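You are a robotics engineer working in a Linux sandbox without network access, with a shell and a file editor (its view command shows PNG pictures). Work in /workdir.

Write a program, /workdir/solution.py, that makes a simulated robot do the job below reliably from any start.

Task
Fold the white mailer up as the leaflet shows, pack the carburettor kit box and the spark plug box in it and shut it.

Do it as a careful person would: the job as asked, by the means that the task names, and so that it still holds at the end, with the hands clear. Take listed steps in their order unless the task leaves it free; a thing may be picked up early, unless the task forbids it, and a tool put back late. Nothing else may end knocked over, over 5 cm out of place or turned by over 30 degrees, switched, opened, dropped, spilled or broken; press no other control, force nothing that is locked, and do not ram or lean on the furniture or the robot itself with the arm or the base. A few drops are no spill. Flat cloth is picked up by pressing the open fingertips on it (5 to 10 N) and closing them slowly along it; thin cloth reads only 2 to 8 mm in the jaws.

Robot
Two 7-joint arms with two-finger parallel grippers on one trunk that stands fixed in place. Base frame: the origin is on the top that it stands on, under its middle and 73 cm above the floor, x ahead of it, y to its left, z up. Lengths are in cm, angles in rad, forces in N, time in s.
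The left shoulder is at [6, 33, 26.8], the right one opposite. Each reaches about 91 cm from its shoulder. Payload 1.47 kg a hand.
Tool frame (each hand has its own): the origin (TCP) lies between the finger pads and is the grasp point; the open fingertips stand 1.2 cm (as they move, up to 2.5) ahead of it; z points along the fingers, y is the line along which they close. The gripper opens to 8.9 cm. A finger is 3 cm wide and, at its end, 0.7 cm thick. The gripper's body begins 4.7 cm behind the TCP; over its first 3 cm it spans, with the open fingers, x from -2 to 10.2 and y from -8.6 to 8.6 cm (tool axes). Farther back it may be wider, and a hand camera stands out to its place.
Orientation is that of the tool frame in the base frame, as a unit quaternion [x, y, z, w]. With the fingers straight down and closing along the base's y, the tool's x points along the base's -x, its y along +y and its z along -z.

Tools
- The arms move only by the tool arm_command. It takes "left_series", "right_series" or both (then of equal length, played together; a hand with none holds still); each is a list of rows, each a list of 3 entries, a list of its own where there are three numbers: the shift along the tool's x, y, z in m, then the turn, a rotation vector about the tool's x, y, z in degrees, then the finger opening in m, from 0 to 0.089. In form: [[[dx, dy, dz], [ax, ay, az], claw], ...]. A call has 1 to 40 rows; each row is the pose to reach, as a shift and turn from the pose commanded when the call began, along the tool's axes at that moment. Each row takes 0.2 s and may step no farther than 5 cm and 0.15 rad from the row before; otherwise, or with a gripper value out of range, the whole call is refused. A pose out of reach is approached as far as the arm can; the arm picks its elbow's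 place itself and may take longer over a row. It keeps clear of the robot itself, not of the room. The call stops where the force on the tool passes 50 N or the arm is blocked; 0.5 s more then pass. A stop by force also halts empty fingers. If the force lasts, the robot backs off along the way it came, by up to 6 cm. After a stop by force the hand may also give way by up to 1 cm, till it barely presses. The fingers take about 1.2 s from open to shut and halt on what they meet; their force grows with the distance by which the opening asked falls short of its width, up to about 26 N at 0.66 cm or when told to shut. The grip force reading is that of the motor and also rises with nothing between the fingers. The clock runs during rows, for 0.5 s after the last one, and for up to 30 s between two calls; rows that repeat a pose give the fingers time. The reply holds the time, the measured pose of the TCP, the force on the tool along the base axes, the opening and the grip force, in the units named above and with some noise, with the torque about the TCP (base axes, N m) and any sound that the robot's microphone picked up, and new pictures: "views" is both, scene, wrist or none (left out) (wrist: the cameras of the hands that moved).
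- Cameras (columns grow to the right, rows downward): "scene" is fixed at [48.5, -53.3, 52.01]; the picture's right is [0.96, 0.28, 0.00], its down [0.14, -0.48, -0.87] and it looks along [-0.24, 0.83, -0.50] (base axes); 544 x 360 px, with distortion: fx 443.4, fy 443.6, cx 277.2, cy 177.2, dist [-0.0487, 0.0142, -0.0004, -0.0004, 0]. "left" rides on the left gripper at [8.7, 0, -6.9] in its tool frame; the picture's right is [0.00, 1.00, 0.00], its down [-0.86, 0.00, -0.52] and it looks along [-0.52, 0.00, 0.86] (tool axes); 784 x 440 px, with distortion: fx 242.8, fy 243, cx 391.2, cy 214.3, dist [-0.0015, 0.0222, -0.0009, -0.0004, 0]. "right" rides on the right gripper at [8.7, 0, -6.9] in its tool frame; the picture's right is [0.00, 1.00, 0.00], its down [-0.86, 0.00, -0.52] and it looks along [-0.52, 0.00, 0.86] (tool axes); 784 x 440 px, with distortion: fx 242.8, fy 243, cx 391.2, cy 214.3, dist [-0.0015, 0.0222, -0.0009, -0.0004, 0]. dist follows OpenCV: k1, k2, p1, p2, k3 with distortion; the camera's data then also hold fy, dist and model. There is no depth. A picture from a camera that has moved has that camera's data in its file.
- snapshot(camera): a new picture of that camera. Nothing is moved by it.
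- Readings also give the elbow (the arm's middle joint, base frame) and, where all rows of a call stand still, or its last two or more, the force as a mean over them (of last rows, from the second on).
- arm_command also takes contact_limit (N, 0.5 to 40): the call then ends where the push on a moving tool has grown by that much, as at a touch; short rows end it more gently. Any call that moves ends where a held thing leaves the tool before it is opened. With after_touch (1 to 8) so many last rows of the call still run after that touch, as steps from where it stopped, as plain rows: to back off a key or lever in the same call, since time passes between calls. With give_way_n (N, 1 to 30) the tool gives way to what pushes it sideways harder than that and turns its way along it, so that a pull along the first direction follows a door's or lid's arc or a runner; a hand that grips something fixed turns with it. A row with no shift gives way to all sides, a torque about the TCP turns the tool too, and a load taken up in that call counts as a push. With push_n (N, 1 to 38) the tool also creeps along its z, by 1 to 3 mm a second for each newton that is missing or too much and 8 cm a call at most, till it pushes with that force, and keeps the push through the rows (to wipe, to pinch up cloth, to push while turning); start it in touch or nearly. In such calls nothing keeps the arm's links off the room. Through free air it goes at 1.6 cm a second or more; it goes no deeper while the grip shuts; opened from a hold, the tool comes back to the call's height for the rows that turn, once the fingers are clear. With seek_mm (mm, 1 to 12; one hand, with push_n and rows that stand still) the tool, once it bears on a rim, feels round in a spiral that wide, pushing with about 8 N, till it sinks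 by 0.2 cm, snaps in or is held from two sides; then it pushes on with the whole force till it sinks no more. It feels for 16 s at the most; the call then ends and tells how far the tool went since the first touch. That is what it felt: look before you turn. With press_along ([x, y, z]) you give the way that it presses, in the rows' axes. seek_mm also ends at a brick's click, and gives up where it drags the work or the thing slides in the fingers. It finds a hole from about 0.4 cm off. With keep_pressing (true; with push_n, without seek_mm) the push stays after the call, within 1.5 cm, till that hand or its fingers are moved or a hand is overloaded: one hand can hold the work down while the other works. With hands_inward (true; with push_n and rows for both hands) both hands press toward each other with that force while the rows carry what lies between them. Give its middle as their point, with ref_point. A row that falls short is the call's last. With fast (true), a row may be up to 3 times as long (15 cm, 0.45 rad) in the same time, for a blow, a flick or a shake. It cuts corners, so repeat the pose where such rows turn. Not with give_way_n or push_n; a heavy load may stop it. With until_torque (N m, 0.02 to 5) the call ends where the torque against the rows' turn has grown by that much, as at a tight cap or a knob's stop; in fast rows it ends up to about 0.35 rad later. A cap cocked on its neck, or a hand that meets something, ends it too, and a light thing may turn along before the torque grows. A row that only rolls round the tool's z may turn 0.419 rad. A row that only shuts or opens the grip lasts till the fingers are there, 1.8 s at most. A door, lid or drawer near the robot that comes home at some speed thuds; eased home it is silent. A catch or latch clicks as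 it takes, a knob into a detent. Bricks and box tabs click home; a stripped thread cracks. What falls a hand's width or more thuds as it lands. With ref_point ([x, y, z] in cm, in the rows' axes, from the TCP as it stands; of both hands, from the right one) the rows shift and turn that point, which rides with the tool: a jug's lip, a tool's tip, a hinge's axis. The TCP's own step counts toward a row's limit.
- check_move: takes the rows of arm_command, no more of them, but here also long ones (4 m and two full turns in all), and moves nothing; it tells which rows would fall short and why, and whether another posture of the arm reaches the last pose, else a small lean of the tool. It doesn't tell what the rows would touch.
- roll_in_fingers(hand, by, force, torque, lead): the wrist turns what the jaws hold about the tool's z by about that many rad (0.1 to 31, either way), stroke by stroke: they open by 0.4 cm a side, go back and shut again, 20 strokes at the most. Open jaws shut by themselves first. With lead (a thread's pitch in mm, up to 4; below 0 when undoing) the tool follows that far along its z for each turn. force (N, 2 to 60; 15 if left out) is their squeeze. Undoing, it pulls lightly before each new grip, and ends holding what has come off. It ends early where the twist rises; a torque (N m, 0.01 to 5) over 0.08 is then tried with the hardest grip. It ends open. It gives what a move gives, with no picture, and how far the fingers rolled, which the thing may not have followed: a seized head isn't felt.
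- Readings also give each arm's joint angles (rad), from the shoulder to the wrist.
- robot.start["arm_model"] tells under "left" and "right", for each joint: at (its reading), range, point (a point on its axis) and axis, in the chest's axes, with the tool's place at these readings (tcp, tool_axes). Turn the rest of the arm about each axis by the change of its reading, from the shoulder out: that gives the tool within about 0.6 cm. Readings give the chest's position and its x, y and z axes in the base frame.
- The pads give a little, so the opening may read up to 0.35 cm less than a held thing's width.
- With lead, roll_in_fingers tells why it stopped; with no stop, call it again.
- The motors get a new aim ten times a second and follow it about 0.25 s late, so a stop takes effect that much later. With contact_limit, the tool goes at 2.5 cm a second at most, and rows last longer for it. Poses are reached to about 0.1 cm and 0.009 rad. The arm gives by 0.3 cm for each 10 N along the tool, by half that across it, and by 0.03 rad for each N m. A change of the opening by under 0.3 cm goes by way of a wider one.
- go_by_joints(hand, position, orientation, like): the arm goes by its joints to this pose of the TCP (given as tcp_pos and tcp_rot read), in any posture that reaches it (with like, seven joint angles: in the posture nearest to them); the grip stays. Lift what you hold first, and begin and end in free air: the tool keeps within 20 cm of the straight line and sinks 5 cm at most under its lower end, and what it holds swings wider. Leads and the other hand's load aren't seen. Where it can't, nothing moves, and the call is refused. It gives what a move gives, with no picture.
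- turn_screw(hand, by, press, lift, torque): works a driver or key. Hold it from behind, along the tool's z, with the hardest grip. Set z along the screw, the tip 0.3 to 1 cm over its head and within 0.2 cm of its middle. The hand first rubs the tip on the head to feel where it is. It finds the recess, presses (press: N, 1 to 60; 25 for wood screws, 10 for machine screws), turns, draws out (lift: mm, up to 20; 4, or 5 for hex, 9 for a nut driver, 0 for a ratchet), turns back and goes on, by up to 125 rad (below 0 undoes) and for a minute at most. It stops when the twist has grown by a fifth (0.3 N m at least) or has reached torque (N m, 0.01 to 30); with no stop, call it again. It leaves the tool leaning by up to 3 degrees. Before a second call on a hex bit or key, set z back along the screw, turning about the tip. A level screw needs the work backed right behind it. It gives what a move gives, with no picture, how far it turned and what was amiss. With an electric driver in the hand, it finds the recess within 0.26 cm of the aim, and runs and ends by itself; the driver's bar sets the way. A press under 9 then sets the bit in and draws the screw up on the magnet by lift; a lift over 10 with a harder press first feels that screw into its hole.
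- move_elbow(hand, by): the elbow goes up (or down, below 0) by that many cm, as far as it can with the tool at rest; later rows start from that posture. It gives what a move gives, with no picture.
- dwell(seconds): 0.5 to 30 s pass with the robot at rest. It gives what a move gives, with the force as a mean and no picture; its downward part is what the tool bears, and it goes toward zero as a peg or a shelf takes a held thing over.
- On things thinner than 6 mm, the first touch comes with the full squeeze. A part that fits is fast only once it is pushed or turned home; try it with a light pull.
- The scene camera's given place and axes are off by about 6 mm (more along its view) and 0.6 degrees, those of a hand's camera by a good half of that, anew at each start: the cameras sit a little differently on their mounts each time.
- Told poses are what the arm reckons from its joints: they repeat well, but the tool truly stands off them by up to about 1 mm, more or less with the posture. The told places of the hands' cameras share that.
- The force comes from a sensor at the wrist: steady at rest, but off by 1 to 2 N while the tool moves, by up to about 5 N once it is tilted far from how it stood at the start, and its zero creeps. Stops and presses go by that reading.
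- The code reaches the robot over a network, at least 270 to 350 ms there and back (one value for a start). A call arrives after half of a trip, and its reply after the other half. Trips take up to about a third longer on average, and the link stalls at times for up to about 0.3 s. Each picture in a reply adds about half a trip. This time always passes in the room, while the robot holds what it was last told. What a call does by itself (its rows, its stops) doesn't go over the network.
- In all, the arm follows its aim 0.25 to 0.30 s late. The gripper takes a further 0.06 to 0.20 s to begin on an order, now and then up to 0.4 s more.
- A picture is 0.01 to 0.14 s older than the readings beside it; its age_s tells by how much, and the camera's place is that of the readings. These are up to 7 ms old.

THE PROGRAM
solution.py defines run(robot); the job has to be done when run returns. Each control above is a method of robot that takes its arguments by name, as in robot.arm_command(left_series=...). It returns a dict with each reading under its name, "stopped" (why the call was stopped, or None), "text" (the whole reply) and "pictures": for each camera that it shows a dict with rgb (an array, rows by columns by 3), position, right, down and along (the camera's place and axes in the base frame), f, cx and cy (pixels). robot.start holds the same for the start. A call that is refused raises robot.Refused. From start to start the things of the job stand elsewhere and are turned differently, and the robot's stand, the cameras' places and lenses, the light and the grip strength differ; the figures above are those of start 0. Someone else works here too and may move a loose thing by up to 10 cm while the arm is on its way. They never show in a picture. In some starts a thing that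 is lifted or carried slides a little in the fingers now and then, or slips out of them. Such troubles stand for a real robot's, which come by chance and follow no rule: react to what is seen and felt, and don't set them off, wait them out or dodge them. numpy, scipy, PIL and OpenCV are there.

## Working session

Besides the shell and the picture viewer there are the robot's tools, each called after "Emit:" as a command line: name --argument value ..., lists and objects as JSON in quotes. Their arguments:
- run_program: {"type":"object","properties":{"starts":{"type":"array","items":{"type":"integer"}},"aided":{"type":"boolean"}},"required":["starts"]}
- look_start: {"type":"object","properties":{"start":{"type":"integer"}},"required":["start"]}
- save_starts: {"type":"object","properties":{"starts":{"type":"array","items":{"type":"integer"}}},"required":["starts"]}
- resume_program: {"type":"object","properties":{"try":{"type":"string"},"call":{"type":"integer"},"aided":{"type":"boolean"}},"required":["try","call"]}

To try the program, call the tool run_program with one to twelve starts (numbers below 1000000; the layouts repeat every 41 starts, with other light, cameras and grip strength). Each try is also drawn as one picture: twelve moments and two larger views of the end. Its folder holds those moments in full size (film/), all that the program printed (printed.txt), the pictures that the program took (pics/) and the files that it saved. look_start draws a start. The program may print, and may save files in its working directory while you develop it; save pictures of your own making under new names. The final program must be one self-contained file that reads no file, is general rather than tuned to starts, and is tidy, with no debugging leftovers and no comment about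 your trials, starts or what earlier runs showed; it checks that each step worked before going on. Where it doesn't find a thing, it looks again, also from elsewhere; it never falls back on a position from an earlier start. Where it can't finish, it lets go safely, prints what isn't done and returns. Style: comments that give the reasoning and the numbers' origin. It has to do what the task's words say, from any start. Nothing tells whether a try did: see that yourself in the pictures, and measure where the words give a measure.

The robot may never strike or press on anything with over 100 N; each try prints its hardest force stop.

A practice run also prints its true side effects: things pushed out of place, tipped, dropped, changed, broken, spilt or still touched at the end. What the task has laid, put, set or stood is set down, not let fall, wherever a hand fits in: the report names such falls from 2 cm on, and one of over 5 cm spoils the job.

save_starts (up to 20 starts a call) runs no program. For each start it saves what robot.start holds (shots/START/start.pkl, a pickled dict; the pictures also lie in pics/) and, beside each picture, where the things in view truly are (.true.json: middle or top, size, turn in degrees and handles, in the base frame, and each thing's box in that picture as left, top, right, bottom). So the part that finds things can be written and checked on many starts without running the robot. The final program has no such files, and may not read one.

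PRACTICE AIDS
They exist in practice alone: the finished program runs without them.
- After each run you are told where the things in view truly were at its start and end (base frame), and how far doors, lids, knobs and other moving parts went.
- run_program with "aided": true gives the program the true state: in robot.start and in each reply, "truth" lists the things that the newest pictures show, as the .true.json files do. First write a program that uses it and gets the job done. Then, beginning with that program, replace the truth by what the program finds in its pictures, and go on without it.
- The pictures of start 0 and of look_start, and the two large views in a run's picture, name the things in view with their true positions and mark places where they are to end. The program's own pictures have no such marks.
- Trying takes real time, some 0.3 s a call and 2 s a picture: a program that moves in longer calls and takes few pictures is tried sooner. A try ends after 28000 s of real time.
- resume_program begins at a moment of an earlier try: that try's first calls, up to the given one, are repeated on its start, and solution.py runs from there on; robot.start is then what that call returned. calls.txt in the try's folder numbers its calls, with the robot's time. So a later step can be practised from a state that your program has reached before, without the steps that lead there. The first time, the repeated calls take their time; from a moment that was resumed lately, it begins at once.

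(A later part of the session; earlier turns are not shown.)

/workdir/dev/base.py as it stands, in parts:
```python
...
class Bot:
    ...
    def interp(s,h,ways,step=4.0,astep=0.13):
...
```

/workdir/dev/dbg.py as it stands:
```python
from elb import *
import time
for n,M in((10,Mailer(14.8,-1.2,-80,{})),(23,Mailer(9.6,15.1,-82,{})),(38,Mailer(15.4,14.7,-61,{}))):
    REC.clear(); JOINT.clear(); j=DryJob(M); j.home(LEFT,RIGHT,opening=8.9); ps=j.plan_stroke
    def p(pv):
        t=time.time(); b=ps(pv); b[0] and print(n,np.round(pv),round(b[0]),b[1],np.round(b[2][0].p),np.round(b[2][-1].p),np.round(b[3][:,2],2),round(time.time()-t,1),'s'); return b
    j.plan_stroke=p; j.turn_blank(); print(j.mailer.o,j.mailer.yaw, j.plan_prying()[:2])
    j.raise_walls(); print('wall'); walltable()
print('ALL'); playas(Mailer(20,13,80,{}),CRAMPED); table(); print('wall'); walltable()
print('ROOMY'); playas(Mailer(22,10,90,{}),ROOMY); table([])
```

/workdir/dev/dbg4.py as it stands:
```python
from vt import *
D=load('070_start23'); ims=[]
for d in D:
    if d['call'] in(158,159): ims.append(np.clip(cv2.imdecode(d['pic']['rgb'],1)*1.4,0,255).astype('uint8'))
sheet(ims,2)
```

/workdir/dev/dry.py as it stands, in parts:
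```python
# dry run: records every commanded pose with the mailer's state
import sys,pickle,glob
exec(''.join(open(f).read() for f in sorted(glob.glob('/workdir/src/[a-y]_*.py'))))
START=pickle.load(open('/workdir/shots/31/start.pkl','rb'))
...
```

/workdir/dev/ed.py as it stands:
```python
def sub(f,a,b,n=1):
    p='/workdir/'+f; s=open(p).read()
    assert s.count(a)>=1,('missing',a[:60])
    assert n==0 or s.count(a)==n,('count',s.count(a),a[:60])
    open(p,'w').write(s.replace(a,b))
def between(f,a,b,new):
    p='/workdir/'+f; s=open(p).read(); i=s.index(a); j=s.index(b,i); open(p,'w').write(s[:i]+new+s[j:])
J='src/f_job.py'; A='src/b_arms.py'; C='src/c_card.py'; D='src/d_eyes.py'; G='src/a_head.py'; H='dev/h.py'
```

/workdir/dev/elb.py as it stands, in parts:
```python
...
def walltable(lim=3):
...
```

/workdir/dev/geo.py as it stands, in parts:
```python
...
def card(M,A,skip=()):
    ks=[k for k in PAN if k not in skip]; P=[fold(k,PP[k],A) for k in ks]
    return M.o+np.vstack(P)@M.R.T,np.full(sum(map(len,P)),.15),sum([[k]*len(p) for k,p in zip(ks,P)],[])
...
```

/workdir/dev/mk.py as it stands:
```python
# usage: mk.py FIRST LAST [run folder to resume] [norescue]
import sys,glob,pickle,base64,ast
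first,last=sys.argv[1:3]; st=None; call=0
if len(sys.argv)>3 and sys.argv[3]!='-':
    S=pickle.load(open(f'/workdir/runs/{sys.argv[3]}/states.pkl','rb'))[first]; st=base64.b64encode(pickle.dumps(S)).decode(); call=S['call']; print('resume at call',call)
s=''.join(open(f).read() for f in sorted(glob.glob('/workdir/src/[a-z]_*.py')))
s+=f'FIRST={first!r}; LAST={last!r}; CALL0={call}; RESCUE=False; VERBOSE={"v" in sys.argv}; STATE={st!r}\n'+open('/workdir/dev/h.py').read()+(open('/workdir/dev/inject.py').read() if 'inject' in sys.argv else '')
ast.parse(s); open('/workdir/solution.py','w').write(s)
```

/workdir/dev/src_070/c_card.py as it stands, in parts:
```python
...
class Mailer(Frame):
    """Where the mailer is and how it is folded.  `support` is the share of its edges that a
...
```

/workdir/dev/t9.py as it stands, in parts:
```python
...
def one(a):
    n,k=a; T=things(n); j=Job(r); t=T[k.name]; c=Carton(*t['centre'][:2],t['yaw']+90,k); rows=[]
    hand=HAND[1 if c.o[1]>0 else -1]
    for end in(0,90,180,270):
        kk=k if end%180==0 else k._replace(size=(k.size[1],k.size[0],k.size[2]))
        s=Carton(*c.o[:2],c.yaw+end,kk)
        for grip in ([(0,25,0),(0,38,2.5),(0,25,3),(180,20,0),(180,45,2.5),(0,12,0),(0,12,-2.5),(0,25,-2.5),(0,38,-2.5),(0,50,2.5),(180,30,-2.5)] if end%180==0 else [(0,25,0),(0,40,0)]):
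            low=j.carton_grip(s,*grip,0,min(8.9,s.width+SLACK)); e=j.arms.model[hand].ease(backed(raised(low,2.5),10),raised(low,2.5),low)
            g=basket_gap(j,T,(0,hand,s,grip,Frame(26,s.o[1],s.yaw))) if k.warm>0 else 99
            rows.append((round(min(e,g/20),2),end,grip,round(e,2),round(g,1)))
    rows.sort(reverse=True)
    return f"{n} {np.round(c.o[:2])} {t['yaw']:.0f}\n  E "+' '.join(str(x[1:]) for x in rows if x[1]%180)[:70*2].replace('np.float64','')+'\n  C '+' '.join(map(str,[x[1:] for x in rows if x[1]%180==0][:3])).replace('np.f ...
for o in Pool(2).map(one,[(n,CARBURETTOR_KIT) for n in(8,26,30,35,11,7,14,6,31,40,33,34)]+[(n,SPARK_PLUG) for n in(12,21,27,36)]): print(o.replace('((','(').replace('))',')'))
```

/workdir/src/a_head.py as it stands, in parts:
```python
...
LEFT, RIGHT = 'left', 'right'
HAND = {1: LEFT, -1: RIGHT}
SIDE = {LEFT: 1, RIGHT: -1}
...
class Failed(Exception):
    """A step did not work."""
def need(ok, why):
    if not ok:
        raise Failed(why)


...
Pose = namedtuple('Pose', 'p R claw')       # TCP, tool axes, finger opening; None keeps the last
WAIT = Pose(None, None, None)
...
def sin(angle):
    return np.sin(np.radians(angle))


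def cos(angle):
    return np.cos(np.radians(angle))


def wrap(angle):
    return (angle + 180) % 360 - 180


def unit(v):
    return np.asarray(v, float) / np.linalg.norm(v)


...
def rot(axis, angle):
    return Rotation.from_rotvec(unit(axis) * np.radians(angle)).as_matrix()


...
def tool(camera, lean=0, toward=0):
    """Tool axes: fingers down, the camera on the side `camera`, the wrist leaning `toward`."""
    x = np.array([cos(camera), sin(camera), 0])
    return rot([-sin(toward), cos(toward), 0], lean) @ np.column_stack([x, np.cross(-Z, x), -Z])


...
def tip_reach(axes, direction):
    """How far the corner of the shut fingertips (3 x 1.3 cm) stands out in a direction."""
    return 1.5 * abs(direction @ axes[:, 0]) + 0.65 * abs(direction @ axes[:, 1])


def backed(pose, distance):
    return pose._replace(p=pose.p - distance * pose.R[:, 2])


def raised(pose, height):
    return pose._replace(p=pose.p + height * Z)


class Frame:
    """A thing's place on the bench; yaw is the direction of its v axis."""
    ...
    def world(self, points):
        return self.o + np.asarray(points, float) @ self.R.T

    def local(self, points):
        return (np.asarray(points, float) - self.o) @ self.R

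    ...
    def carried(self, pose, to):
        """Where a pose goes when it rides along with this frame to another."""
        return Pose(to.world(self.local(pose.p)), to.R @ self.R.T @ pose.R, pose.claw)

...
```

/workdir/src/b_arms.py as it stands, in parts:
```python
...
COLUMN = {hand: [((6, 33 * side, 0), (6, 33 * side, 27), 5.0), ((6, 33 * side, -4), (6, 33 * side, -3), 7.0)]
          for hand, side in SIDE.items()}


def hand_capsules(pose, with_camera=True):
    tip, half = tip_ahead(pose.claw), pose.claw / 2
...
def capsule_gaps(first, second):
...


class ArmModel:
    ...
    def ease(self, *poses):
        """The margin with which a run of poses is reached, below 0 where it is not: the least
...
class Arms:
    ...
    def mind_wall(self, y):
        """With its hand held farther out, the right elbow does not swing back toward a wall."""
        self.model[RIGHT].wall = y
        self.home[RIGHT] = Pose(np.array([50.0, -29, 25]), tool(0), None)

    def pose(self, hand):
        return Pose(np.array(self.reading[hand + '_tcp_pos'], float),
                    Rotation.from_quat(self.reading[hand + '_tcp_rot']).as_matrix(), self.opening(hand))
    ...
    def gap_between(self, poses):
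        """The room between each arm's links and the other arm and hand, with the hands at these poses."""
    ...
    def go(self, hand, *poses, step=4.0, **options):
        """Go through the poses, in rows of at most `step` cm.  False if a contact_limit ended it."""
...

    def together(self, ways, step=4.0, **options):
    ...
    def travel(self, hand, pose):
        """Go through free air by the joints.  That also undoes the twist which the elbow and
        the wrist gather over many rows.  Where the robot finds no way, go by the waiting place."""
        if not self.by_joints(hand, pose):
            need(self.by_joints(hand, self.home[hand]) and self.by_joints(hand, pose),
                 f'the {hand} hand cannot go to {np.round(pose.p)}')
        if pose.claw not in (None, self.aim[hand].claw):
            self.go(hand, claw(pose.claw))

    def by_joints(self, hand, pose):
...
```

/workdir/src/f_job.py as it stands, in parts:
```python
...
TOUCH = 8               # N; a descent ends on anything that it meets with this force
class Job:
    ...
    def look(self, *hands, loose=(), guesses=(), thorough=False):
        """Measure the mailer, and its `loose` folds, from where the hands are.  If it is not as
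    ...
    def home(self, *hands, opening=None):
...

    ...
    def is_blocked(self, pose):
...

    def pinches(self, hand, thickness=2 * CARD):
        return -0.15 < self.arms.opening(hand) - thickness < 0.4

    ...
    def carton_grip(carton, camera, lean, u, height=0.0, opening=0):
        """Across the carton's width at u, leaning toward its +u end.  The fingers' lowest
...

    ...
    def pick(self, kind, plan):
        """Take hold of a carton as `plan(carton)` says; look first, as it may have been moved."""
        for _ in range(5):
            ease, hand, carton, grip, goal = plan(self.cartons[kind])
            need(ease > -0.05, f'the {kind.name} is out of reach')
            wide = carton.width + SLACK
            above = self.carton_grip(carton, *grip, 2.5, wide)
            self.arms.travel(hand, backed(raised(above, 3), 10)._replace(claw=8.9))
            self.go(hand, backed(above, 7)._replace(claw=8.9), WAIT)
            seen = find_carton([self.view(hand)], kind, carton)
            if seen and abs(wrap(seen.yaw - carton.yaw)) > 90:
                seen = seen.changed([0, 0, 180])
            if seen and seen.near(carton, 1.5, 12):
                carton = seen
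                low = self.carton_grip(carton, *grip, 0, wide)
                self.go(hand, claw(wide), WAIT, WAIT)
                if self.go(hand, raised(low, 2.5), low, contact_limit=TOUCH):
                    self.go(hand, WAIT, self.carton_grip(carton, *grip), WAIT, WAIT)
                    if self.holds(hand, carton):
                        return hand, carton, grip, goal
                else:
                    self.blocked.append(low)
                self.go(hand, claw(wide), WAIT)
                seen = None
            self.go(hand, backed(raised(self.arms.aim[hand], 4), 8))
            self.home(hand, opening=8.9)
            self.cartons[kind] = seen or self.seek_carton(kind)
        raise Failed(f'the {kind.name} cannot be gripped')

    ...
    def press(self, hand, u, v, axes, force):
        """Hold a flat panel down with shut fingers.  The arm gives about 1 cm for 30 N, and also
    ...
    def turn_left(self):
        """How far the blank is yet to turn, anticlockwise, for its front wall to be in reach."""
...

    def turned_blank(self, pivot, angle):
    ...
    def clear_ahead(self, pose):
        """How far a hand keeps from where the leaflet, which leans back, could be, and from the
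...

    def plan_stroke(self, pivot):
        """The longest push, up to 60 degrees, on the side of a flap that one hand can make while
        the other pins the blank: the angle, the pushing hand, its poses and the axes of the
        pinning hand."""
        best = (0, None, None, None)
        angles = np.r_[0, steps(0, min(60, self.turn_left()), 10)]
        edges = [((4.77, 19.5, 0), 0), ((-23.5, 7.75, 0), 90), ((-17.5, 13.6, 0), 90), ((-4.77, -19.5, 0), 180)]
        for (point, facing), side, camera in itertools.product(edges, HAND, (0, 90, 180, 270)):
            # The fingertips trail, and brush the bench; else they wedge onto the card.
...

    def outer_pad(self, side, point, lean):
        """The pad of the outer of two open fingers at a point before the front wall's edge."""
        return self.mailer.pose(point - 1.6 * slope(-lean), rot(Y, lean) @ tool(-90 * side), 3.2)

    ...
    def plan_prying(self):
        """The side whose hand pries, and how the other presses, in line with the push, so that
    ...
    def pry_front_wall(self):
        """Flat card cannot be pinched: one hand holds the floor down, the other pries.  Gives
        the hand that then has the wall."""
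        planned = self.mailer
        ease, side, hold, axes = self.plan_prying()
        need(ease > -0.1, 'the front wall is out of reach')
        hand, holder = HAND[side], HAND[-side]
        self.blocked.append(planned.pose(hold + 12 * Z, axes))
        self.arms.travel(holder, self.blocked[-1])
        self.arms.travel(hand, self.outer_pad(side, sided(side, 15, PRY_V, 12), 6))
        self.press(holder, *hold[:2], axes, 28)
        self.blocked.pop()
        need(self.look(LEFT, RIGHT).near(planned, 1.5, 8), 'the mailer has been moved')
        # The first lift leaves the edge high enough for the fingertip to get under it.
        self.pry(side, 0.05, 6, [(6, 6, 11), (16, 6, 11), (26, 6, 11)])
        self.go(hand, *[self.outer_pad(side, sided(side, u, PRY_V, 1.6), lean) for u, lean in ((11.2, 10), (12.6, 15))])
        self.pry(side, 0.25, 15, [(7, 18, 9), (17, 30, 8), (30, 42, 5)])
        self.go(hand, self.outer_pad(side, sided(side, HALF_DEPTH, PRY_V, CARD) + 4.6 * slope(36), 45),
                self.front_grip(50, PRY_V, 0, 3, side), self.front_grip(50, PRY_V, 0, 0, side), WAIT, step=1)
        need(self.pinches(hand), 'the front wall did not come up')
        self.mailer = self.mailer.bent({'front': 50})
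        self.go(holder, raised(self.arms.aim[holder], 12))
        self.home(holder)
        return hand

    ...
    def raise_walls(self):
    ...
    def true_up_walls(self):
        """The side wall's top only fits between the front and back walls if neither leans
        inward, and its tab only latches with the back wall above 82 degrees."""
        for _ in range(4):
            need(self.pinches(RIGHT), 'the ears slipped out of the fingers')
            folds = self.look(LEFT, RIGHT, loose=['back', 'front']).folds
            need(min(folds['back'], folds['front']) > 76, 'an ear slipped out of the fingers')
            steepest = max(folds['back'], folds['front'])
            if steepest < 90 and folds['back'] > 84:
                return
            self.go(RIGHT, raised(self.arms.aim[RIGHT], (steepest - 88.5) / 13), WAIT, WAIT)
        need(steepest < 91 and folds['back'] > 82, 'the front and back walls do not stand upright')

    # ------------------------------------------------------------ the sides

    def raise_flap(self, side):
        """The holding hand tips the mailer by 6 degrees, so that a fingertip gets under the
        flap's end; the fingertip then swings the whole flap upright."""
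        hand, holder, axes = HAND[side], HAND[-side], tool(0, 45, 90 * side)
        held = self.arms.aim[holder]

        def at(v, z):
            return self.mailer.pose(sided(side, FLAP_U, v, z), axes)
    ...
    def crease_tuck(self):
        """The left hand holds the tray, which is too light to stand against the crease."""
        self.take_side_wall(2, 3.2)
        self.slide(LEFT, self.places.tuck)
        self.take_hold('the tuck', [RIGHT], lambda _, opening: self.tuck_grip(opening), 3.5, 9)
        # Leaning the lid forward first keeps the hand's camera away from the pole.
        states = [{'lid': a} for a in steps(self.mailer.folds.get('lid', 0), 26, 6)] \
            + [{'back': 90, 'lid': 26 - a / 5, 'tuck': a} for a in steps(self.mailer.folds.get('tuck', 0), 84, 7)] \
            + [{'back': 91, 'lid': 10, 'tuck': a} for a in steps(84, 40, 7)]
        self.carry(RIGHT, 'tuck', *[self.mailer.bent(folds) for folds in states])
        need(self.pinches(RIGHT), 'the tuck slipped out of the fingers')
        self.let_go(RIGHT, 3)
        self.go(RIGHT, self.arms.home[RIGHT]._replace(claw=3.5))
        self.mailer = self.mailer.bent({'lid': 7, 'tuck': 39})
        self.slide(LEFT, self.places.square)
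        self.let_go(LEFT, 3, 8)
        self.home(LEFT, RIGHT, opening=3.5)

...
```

```bash
cd /workdir/runs; for s in 10 23 38; do echo $s; grep -E 'turn_blank:11(88|89|90|91) ' 075_start$s/log.txt | grep -vE 'press:' | awk 'NR<=18' | sed -E 's/raise_walls:[0-9]+//; s/ w[0-9.]+ q4.*el\[[^]]*\]//; s/\(..... ?hand\): the force on the tool//' | cut -c1-130; done; echo; grep -h 'true_up_walls sup' 06[345]_*/log.txt | awk '{print $(NF-1),$NF}' | sort | uniq -c | sort -k2 | head -40
```

```text
10
41 114.7 turn_blank:1190  l[34.67, -13.51, 5.65] F[-0.2, 0.1, 0.3] []
42 127.4 turn_blank:1191  l[36.7, 10.23, 2.75] F[1.1, -2.3, 4.3] []
54 165.5 turn_blank:1190  r[23.27, -18.08, 5.72] F[0.0, 0.2, -0.2] []
55 168.7 turn_blank:1191  r[23.88, -17.51, 2.73] F[0.0, 0.5, 0.1] ["stopped in row 7  changed by as much as was asked; the command
67 206.4 turn_blank:1190  r[23.42, -18.05, 5.69] F[0.3, 0.3, -0.1] []
68 209.3 turn_blank:1191  r[23.67, -17.76, 2.71] F[0.0, 0.2, -0.3] ["stopped in row 7  changed by as much as was asked; the comman
80 246.1 turn_blank:1190  r[23.45, -18.08, 5.66] F[0.3, 0.1, -0.2] []
81 249.3 turn_blank:1191  r[24.31, -17.24, 2.74] F[0.6, 1.1, 1.0] ['stops so far: 1, the hardest at 50 N', 'stopped in row 7  pass
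99 312.8 turn_blank:1190  r[23.8, -17.59, 5.64] F[0.2, 0.0, -0.1] ['stops so far: 1, the hardest at 50 N']
100 315.7 turn_blank:1191  r[23.95, -17.41, 2.75] F[0.1, 1.0, 0.3] ['stops so far: 1, the hardest at 50 N', "stopped in row 6  cha
111 352.3 turn_blank:1190  r[23.75, -17.63, 5.69] F[0.2, 0.3, -0.1] ['stops so far: 1, the hardest at 50 N']
112 355.6 turn_blank:1191  r[24.44, -16.98, 2.71] F[0.6, 0.8, 0.1] ['stops so far: 1, the hardest at 50 N', "stopped in row 7  cha
123 391.6 turn_blank:1190  r[24.09, -17.53, 5.66] F[0.1, 0.1, -0.4] ['stops so far: 1, the hardest at 50 N']
124 394.7 turn_blank:1191  r[24.44, -17.13, 2.72] F[0.2, 0.3, -0.1] ['stops so far: 1, the hardest at 50 N', "stopped in row 7  ch
135 433.0 turn_blank:1190  r[24.12, -17.49, 5.73] F[0.1, 0.1, -0.5] ['stops so far: 1, the hardest at 50 N']
136 436.1 turn_blank:1191  r[24.66, -17.05, 2.72] F[0.8, -1.2, 2.1] ['stops so far: 1, the hardest at 50 N', "stopped in row 7  ch
147 472.2 turn_blank:1190  r[24.24, -17.48, 5.71] F[0.0, -0.1, -0.4] ['stops so far: 1, the hardest at 50 N']
148 475.3 turn_blank:1191  r[24.57, -17.1, 2.72] F[0.6, -0.3, 0.3] ['stops so far: 1, the hardest at 50 N', "stopped in row 7  cha
23
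79 224.8 turn_blank:1190  l[34.2, 9.01, 5.6] F[0.6, 0.0, 0.0] []
80 235.3 turn_blank:1191  l[34.53, 28.0, 2.72] F[1.2, -2.9, 6.7] []
91 286.4 turn_blank:1190  r[21.04, -3.36, 5.63] F[0.1, 0.5, 0.0] []
92 292.6 turn_blank:1191  r[28.66, 0.95, 2.74] F[-2.0, -2.5, 4.0] []
38
69 189.1 turn_blank:1190  r[19.58, -5.27, 5.45] F[0.0, -0.3, -0.2] []
70 194.7 turn_blank:1191  r[25.87, -2.78, 2.69] F[0.8, -0.4, 3.0] ["stopped in row 10  changed by as much as was asked; the comman
82 234.8 turn_blank:1190  r[23.38, -4.22, 5.61] F[0.3, -0.2, -0.1] []
83 246.8 turn_blank:1191  r[37.76, 12.74, 2.7] F[-0.2, 0.1, 0.0] []
95 280.1 turn_blank:1190  l[36.34, 11.81, 5.65] F[0.7, 0.2, -0.1] []
96 291.7 turn_blank:1191  l[35.95, 32.58, 2.72] F[0.5, -2.2, 7.1] []

      2 front=87/88 back=88/88
      1 front=87/88 back=89/88
      2 front=87/88 back=89/89
      1 front=87/88 back=89/90
      1 front=88/87 back=89/89
      3 front=88/88 back=87/87
      1 front=88/88 back=88/88
      1 front=88/88 back=89/89
      1 front=88/88 back=90/89
      1 front=89/88 back=88/88
      1 front=90/88 back=86/86
```

```bash
cd /workdir/dev; cp -r ../src src_075; cat > e76.py <<'EOF'
from ed import *
between(J,"            steepest = max(folds['back'], folds['front'])","\n    # ------------------------------------------------------------ the sides",
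'''            # Seen from inside, the front wall can read 3 degrees too steep.
            steepest = max(folds['back'], folds['front'] - 3)
            if steepest < 91 and folds['back'] > 84:
                return
            self.go(RIGHT, raised(self.arms.aim[RIGHT], (steepest - 88) / 13), WAIT, WAIT)
        need(steepest < 93 and folds['back'] > 82, 'the front and back walls do not stand upright')
''')
sub(A,'''        """With its hand held farther out, the right elbow does not swing back toward a wall."""
        self.model[RIGHT].wall = y
        self.home[RIGHT] = Pose(np.array([50.0, -29, 25]), tool(0), None)
''','''        """With its hand held farther out, the right elbow does not swing back toward a wall.
        The gate keeps the hand's way to and from there short of the leaflet."""
        self.model[RIGHT].wall = y
        self.home[RIGHT] = Pose(np.array([50.0, -29, 25]), tool(0), None)
        self.gate[RIGHT] = Pose(np.array([43.0, -14, 27]), tool(0), None)
''')
sub(A,"for hand, side in SIDE.items()}\n\n    def mind_wall","for hand, side in SIDE.items()}\n        self.gate = {}\n\n    def mind_wall")
sub(A,"        if not self.by_joints(hand, pose):\n","""        gate = self.gate.get(hand)
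        if gate and (pose.p[1] - gate.p[1]) * (self.aim[hand].p[1] - gate.p[1]) < 0:
            self.by_joints(hand, gate)
        if not self.by_joints(hand, pose):
""")
sub(J,"self.go(RIGHT, self.arms.home[RIGHT]._replace(claw=3.5))","self.go(RIGHT, self.arms.gate.get(RIGHT, self.arms.home[RIGHT])._replace(claw=3.5))")
between(J,"    def plan_stroke(self, pivot):","    def outer_pad(",
'''    def pushes(self, hand, pivot):
        """The ways in which a hand can push the blank round by the side of a flap: a pose before
        the edge, and then one for each further 10 degrees."""
        edges = [((4.77, 19, 0), 0), ((-23.5, 7.75, 0), 90), ((-17.5, 13.6, 0), 90), ((-4.77, -19, 0), 180)]
        for (point, facing), camera in itertools.product(edges, (0, 90, 180, 270)):
            # The fingertips trail, and brush the bench; else they wedge onto the card.
            axes, outward = tool(camera, 22, facing + 180), rot(Z, facing) @ X
            tips = point + tip_reach(axes, outward) * outward + (tip_reach(axes, Z) - 0.03) * Z
            poses = [self.mailer.pose(tips + outward, axes)]
            for angle in np.arange(0, min(61, self.turn_left() + 5), 10):
                pose = self.mailer.carried(self.mailer.pose(tips, axes), self.turned_blank(pivot, angle))
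                if self.clear_ahead(pose) < 1 or self.arms.model[hand].ease(raised(poses[0], 12), poses[-1], pose, raised(pose, 12)) < 0.12:
                    break
                poses.append(pose)
            if len(poses) > 2 and not self.is_blocked(raised(poses[0], 12)):
                yield poses

    def plan_stroke(self, pivots):
        """The best push that one hand can make while the other pins the blank: the pivot, the
        pushing hand, its poses and the axes of the pinning hand."""
        best, worth = None, 0
        for pivot, (hand, holder) in itertools.product(pivots, ((LEFT, RIGHT), (RIGHT, LEFT))):
            pins = [Frame(0, 0, 90).pose(pivot + Z, tool(camera, lean, toward))
                    for lean, toward, camera in itertools.product((20, 35), range(0, 360, 60), (0, 90, 180, 270))]
            pins = [pin for pin in pins if not self.is_blocked(raised(pin, 11)) and self.arms.model[holder].ease(raised(pin, 11), pin) > 0.12]
            for poses, pin in itertools.product(list(self.pushes(hand, pivot)) if pins else [], pins):
                # Straight away from its shoulder, an arm tends to dig the fingertips in.
                share = 0.4 if unit(poses[2].p - poses[1].p) @ unit(poses[1].p - COLUMN[hand][0][0]) > 0.85 else 1
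                if share * (len(poses) - 2) > worth:
                    free = list(itertools.takewhile(lambda pose: capsule_gaps(hand_capsules(pose), hand_capsules(pin)).min() > 2
                                                    and self.arms.gap_between({hand: pose, holder: pin}) > 3, poses))
                    if share * (len(free) - 2) > worth:
                        best, worth = (pivot, hand, free, pin), share * (len(free) - 2)
            if worth >= min(4, self.turn_left() // 10):
                break
        return best

    def turn_blank(self):
        """Card slides as easily under a finger as on the bench, so it cannot be dragged.  It is
        pinned lightly with one hand instead, and pushed round by its cut edges with the other."""
        for _ in range(10):
            if not self.turn_left() or (self.turn_left() < 45 and self.plan_prying()[0] > 0.1):
                return
            # Turned about this point, the blank also moves out from the pole, as far as its flap
            # lets it, which sweeps past the leaflet at a yaw of 12 degrees.
            outward = np.interp(wrap(self.mailer.yaw), [-60, 0], [17, 21]) - self.mailer.o[0]
            pivot = self.mailer.o + np.clip(outward, -5, 5) * np.array([cos(60), sin(60), 0])
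            pivot[0] = max(pivot[0], 15)
            stroke = self.plan_stroke(pivot + np.array([[0, 0, 0], [1, -3, 0], [3, -5, 0]]))
            need(stroke, 'the blank cannot be turned')
            pivot, hand, poses, pin = stroke
            holder = HAND[-SIDE[hand]]
            self.approach(holder, raised(pin, 11))
            self.approach(hand, raised(poses[0], 12))
            self.press(holder, *self.mailer.local(pivot)[:2], self.mailer.R.T @ pin.R, 4)
            self.go(hand, raised(poses[0], 3), WAIT)
            if not self.go(hand, raised(poses[0], 0.6), WAIT, WAIT, *poses, WAIT, step=2, contact_limit=2 * TOUCH):
                self.blocked.append(raised(poses[0], 12))
            self.arms.together({name: [raised(self.arms.aim[name], 12), WAIT] for name in SIDE})
            # The fingers may have slipped over the edge at any point of their way.
            *guesses, self.mailer = (self.turned_blank(pivot, angle) for angle in range(0, 10 * len(poses) - 19, 5))
            self.look(LEFT, RIGHT, guesses=guesses)
            self.home(hand, holder)
        raise Failed('the blank does not turn')

''')
sub(J,"    def pinches(self, hand,",'''    def approach(self, hand, pose):
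        self.blocked.append(pose)
        self.arms.travel(hand, pose)
        self.blocked.pop()

    def pinches(self, hand,''')
sub(J,"            self.arms.travel(hand, backed(raised(above, 3), 10)._replace(claw=8.9))\n",
"""            self.blocked.append(self.carton_grip(carton, *grip, 0, wide))
            self.arms.travel(hand, backed(raised(above, 3), 10)._replace(claw=8.9))
            self.blocked.pop()
""")
EOF
python e76.py; python - <<'EOF'
s=open('dbg.py').read()
i=s.index("        t=time.time()"); j=s.index("\n",i)
s=s[:i]+"        t=time.time(); b=ps(pv); print(n,np.round(j.mailer.o[:2]),round(j.mailer.yaw),b and (np.round(b[0]),b[1],10*len(b[2])-20,np.round(b[2][0].p),np.round(b[2][-1].p)),round(time.time()-t,1),'s'); return b"+s[j:]
s=s.replace("(38,Mailer(15.4,14.7,-61,{})))","(38,Mailer(15.4,14.7,-61,{})),(10,Mailer(14.1,.3,-44,{})),(23,Mailer(10.8,14.5,-41,{})),(23,Mailer(12.5,14.4,-24,{})),(38,Mailer(17.1,19,-1,{})))")
s=s.replace("j.turn_blank(); print","\n    try: j.turn_blank()\n    except TypeError: print('STUCK'); continue\n    print").replace("j.raise_walls(); print('wall'); walltable()","print('wall'); walltable()")
s=s.replace("for n,M in(","import sys\nfor n,M in(").replace("{}))):\n","{})))[int(sys.argv[1]):int(sys.argv[1])+1]:\n")
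s=s[:s.index("print('ALL')")]
open('dbg4.py','w').write(s)
EOF
nproc; for i in 0 1 2 3 4 5 6; do (OMP_NUM_THREADS=1 timeout 300 python dbg4.py $i > o$i.txt 2>&1 &) ; done; sleep 5; while pgrep -f dbg4.py >/dev/null; do sleep 2; done; cat o[0-6].txt | sed 's/array//g; s/np.float64//g'
```

```text
2
10 [15. -1.] -80 (([17., -2.,  0.]), 'left', 60, ([ 35., -13.,   3.]), ([34.,  8.,  3.])) 72.2 s
10 [15. -4.] -20 (([20., -4.,  0.]), 'left', 60, ([ 31., -16.,   3.]), ([35., -0.,  3.])) 72.5 s
[16.83653965 -8.66410162  0.        ] 40 ((0.2766020104911946), -1)
wall
approach<turn_blank J 2.5 ([19, -4, 14], [-1, -40, 55], (0.3))
turn_blank 2.1 ([19, -4, 15], [-2, -41, 55], (0.4))
23 [10. 15.] -82 (([15., 19.,  0.]), 'left', 20, ([34.,  9.,  3.]), ([36., 17.,  3.])) 129.2 s
23 [11. 14.] -62 (([16., 15.,  0.]), 'right', 60, ([16., -6.,  2.]), ([34.,  5.,  2.])) 48.4 s
23 [15. 10.] -2 (([17., 15.,  0.]), 'left', 40, ([34.,  3.,  3.]), ([36., 17.,  3.])) 5.7 s
[18.22348993  9.60742426  0.        ] 38 ((0.2929743596468066), -1)
wall
38 [15. 15.] -61 (([16., 16.,  0.]), 'right', 60, ([20., -5.,  2.]), ([36., 10.,  2.])) 43.5 s
38 [17. 15.] -1 (([19., 18.,  0.]), 'left', 40, ([36.,  8.,  3.]), ([38., 22.,  3.])) 20.9 s
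[19.64968283 14.23278943  0.        ] 39 ((0.27547985137058806), -1)
wall
10 [14.  0.] -44 (([16.,  4.,  0.]), 'right', 60, ([ 23., -17.,   3.]), ([38.,  0.,  3.])) 136.0 s
10 [18.  0.] 16 (([20.,  3.,  0.]), 'left', 40, ([38.,  0.,  2.]), ([34., 13.,  2.])) 8.8 s
[20.04270132 -0.04842822  0.        ] 56 ((0.220553981233361), -1)
wall
23 [11. 14.] -41 (([16., 16.,  0.]), 'right', 60, ([22., -2.,  2.]), ([34., 13.,  2.])) 69.4 s
23 [15. 11.] 19 (([20., 10.,  0.]), 'right', 20, ([35., 11.,  3.]), ([33., 17.,  3.])) 89.9 s
[14.65450432  8.74022234  0.        ] 39 ((0.190460088987372), -1)
wall
23 [12. 14.] -24 (([16., 16.,  0.]), 'right', 50, ([28.,  2.,  2.]), ([34., 17.,  2.])) 92.4 s
23 [15. 12.] 26 None 69.5 s
STUCK
38 [17. 19.] -1 (([19., 22.,  0.]), 'left', 60, ([36., 12.,  3.]), ([35., 33.,  3.])) 12.0 s
[20.93333333 19.          0.        ] 59 ((0.24002671387806646), 1)
wall
```

```bash
cd /workdir/dev; cat > e77.py <<'EOF'
from ed import *
sub(J,"""            if not self.turn_left() or (self.turn_left() < 45 and self.plan_prying()[0] > 0.1):
                return
""","""            ear_is_clear = self.mailer.world([5.5, -13.75, 0])[0] > 7
            if not self.turn_left() or (self.turn_left() < 50 and ear_is_clear and self.plan_prying()[0] > 0.12):
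                return
""")
sub(J,"            need(stroke, 'the blank cannot be turned')\n","            if not stroke:\n                return\n")
sub(J,"""        self.blocked.append(planned.pose(hold + 12 * Z, axes))
        self.arms.travel(holder, self.blocked[-1])
""","""        self.blocked.append(planned.pose(hold + 12 * Z, axes))
        self.arms.travel(holder, self.blocked[-1])
""")
EOF
python e77.py; python mk.py survey shut_lid
```

```text
(no output)
```

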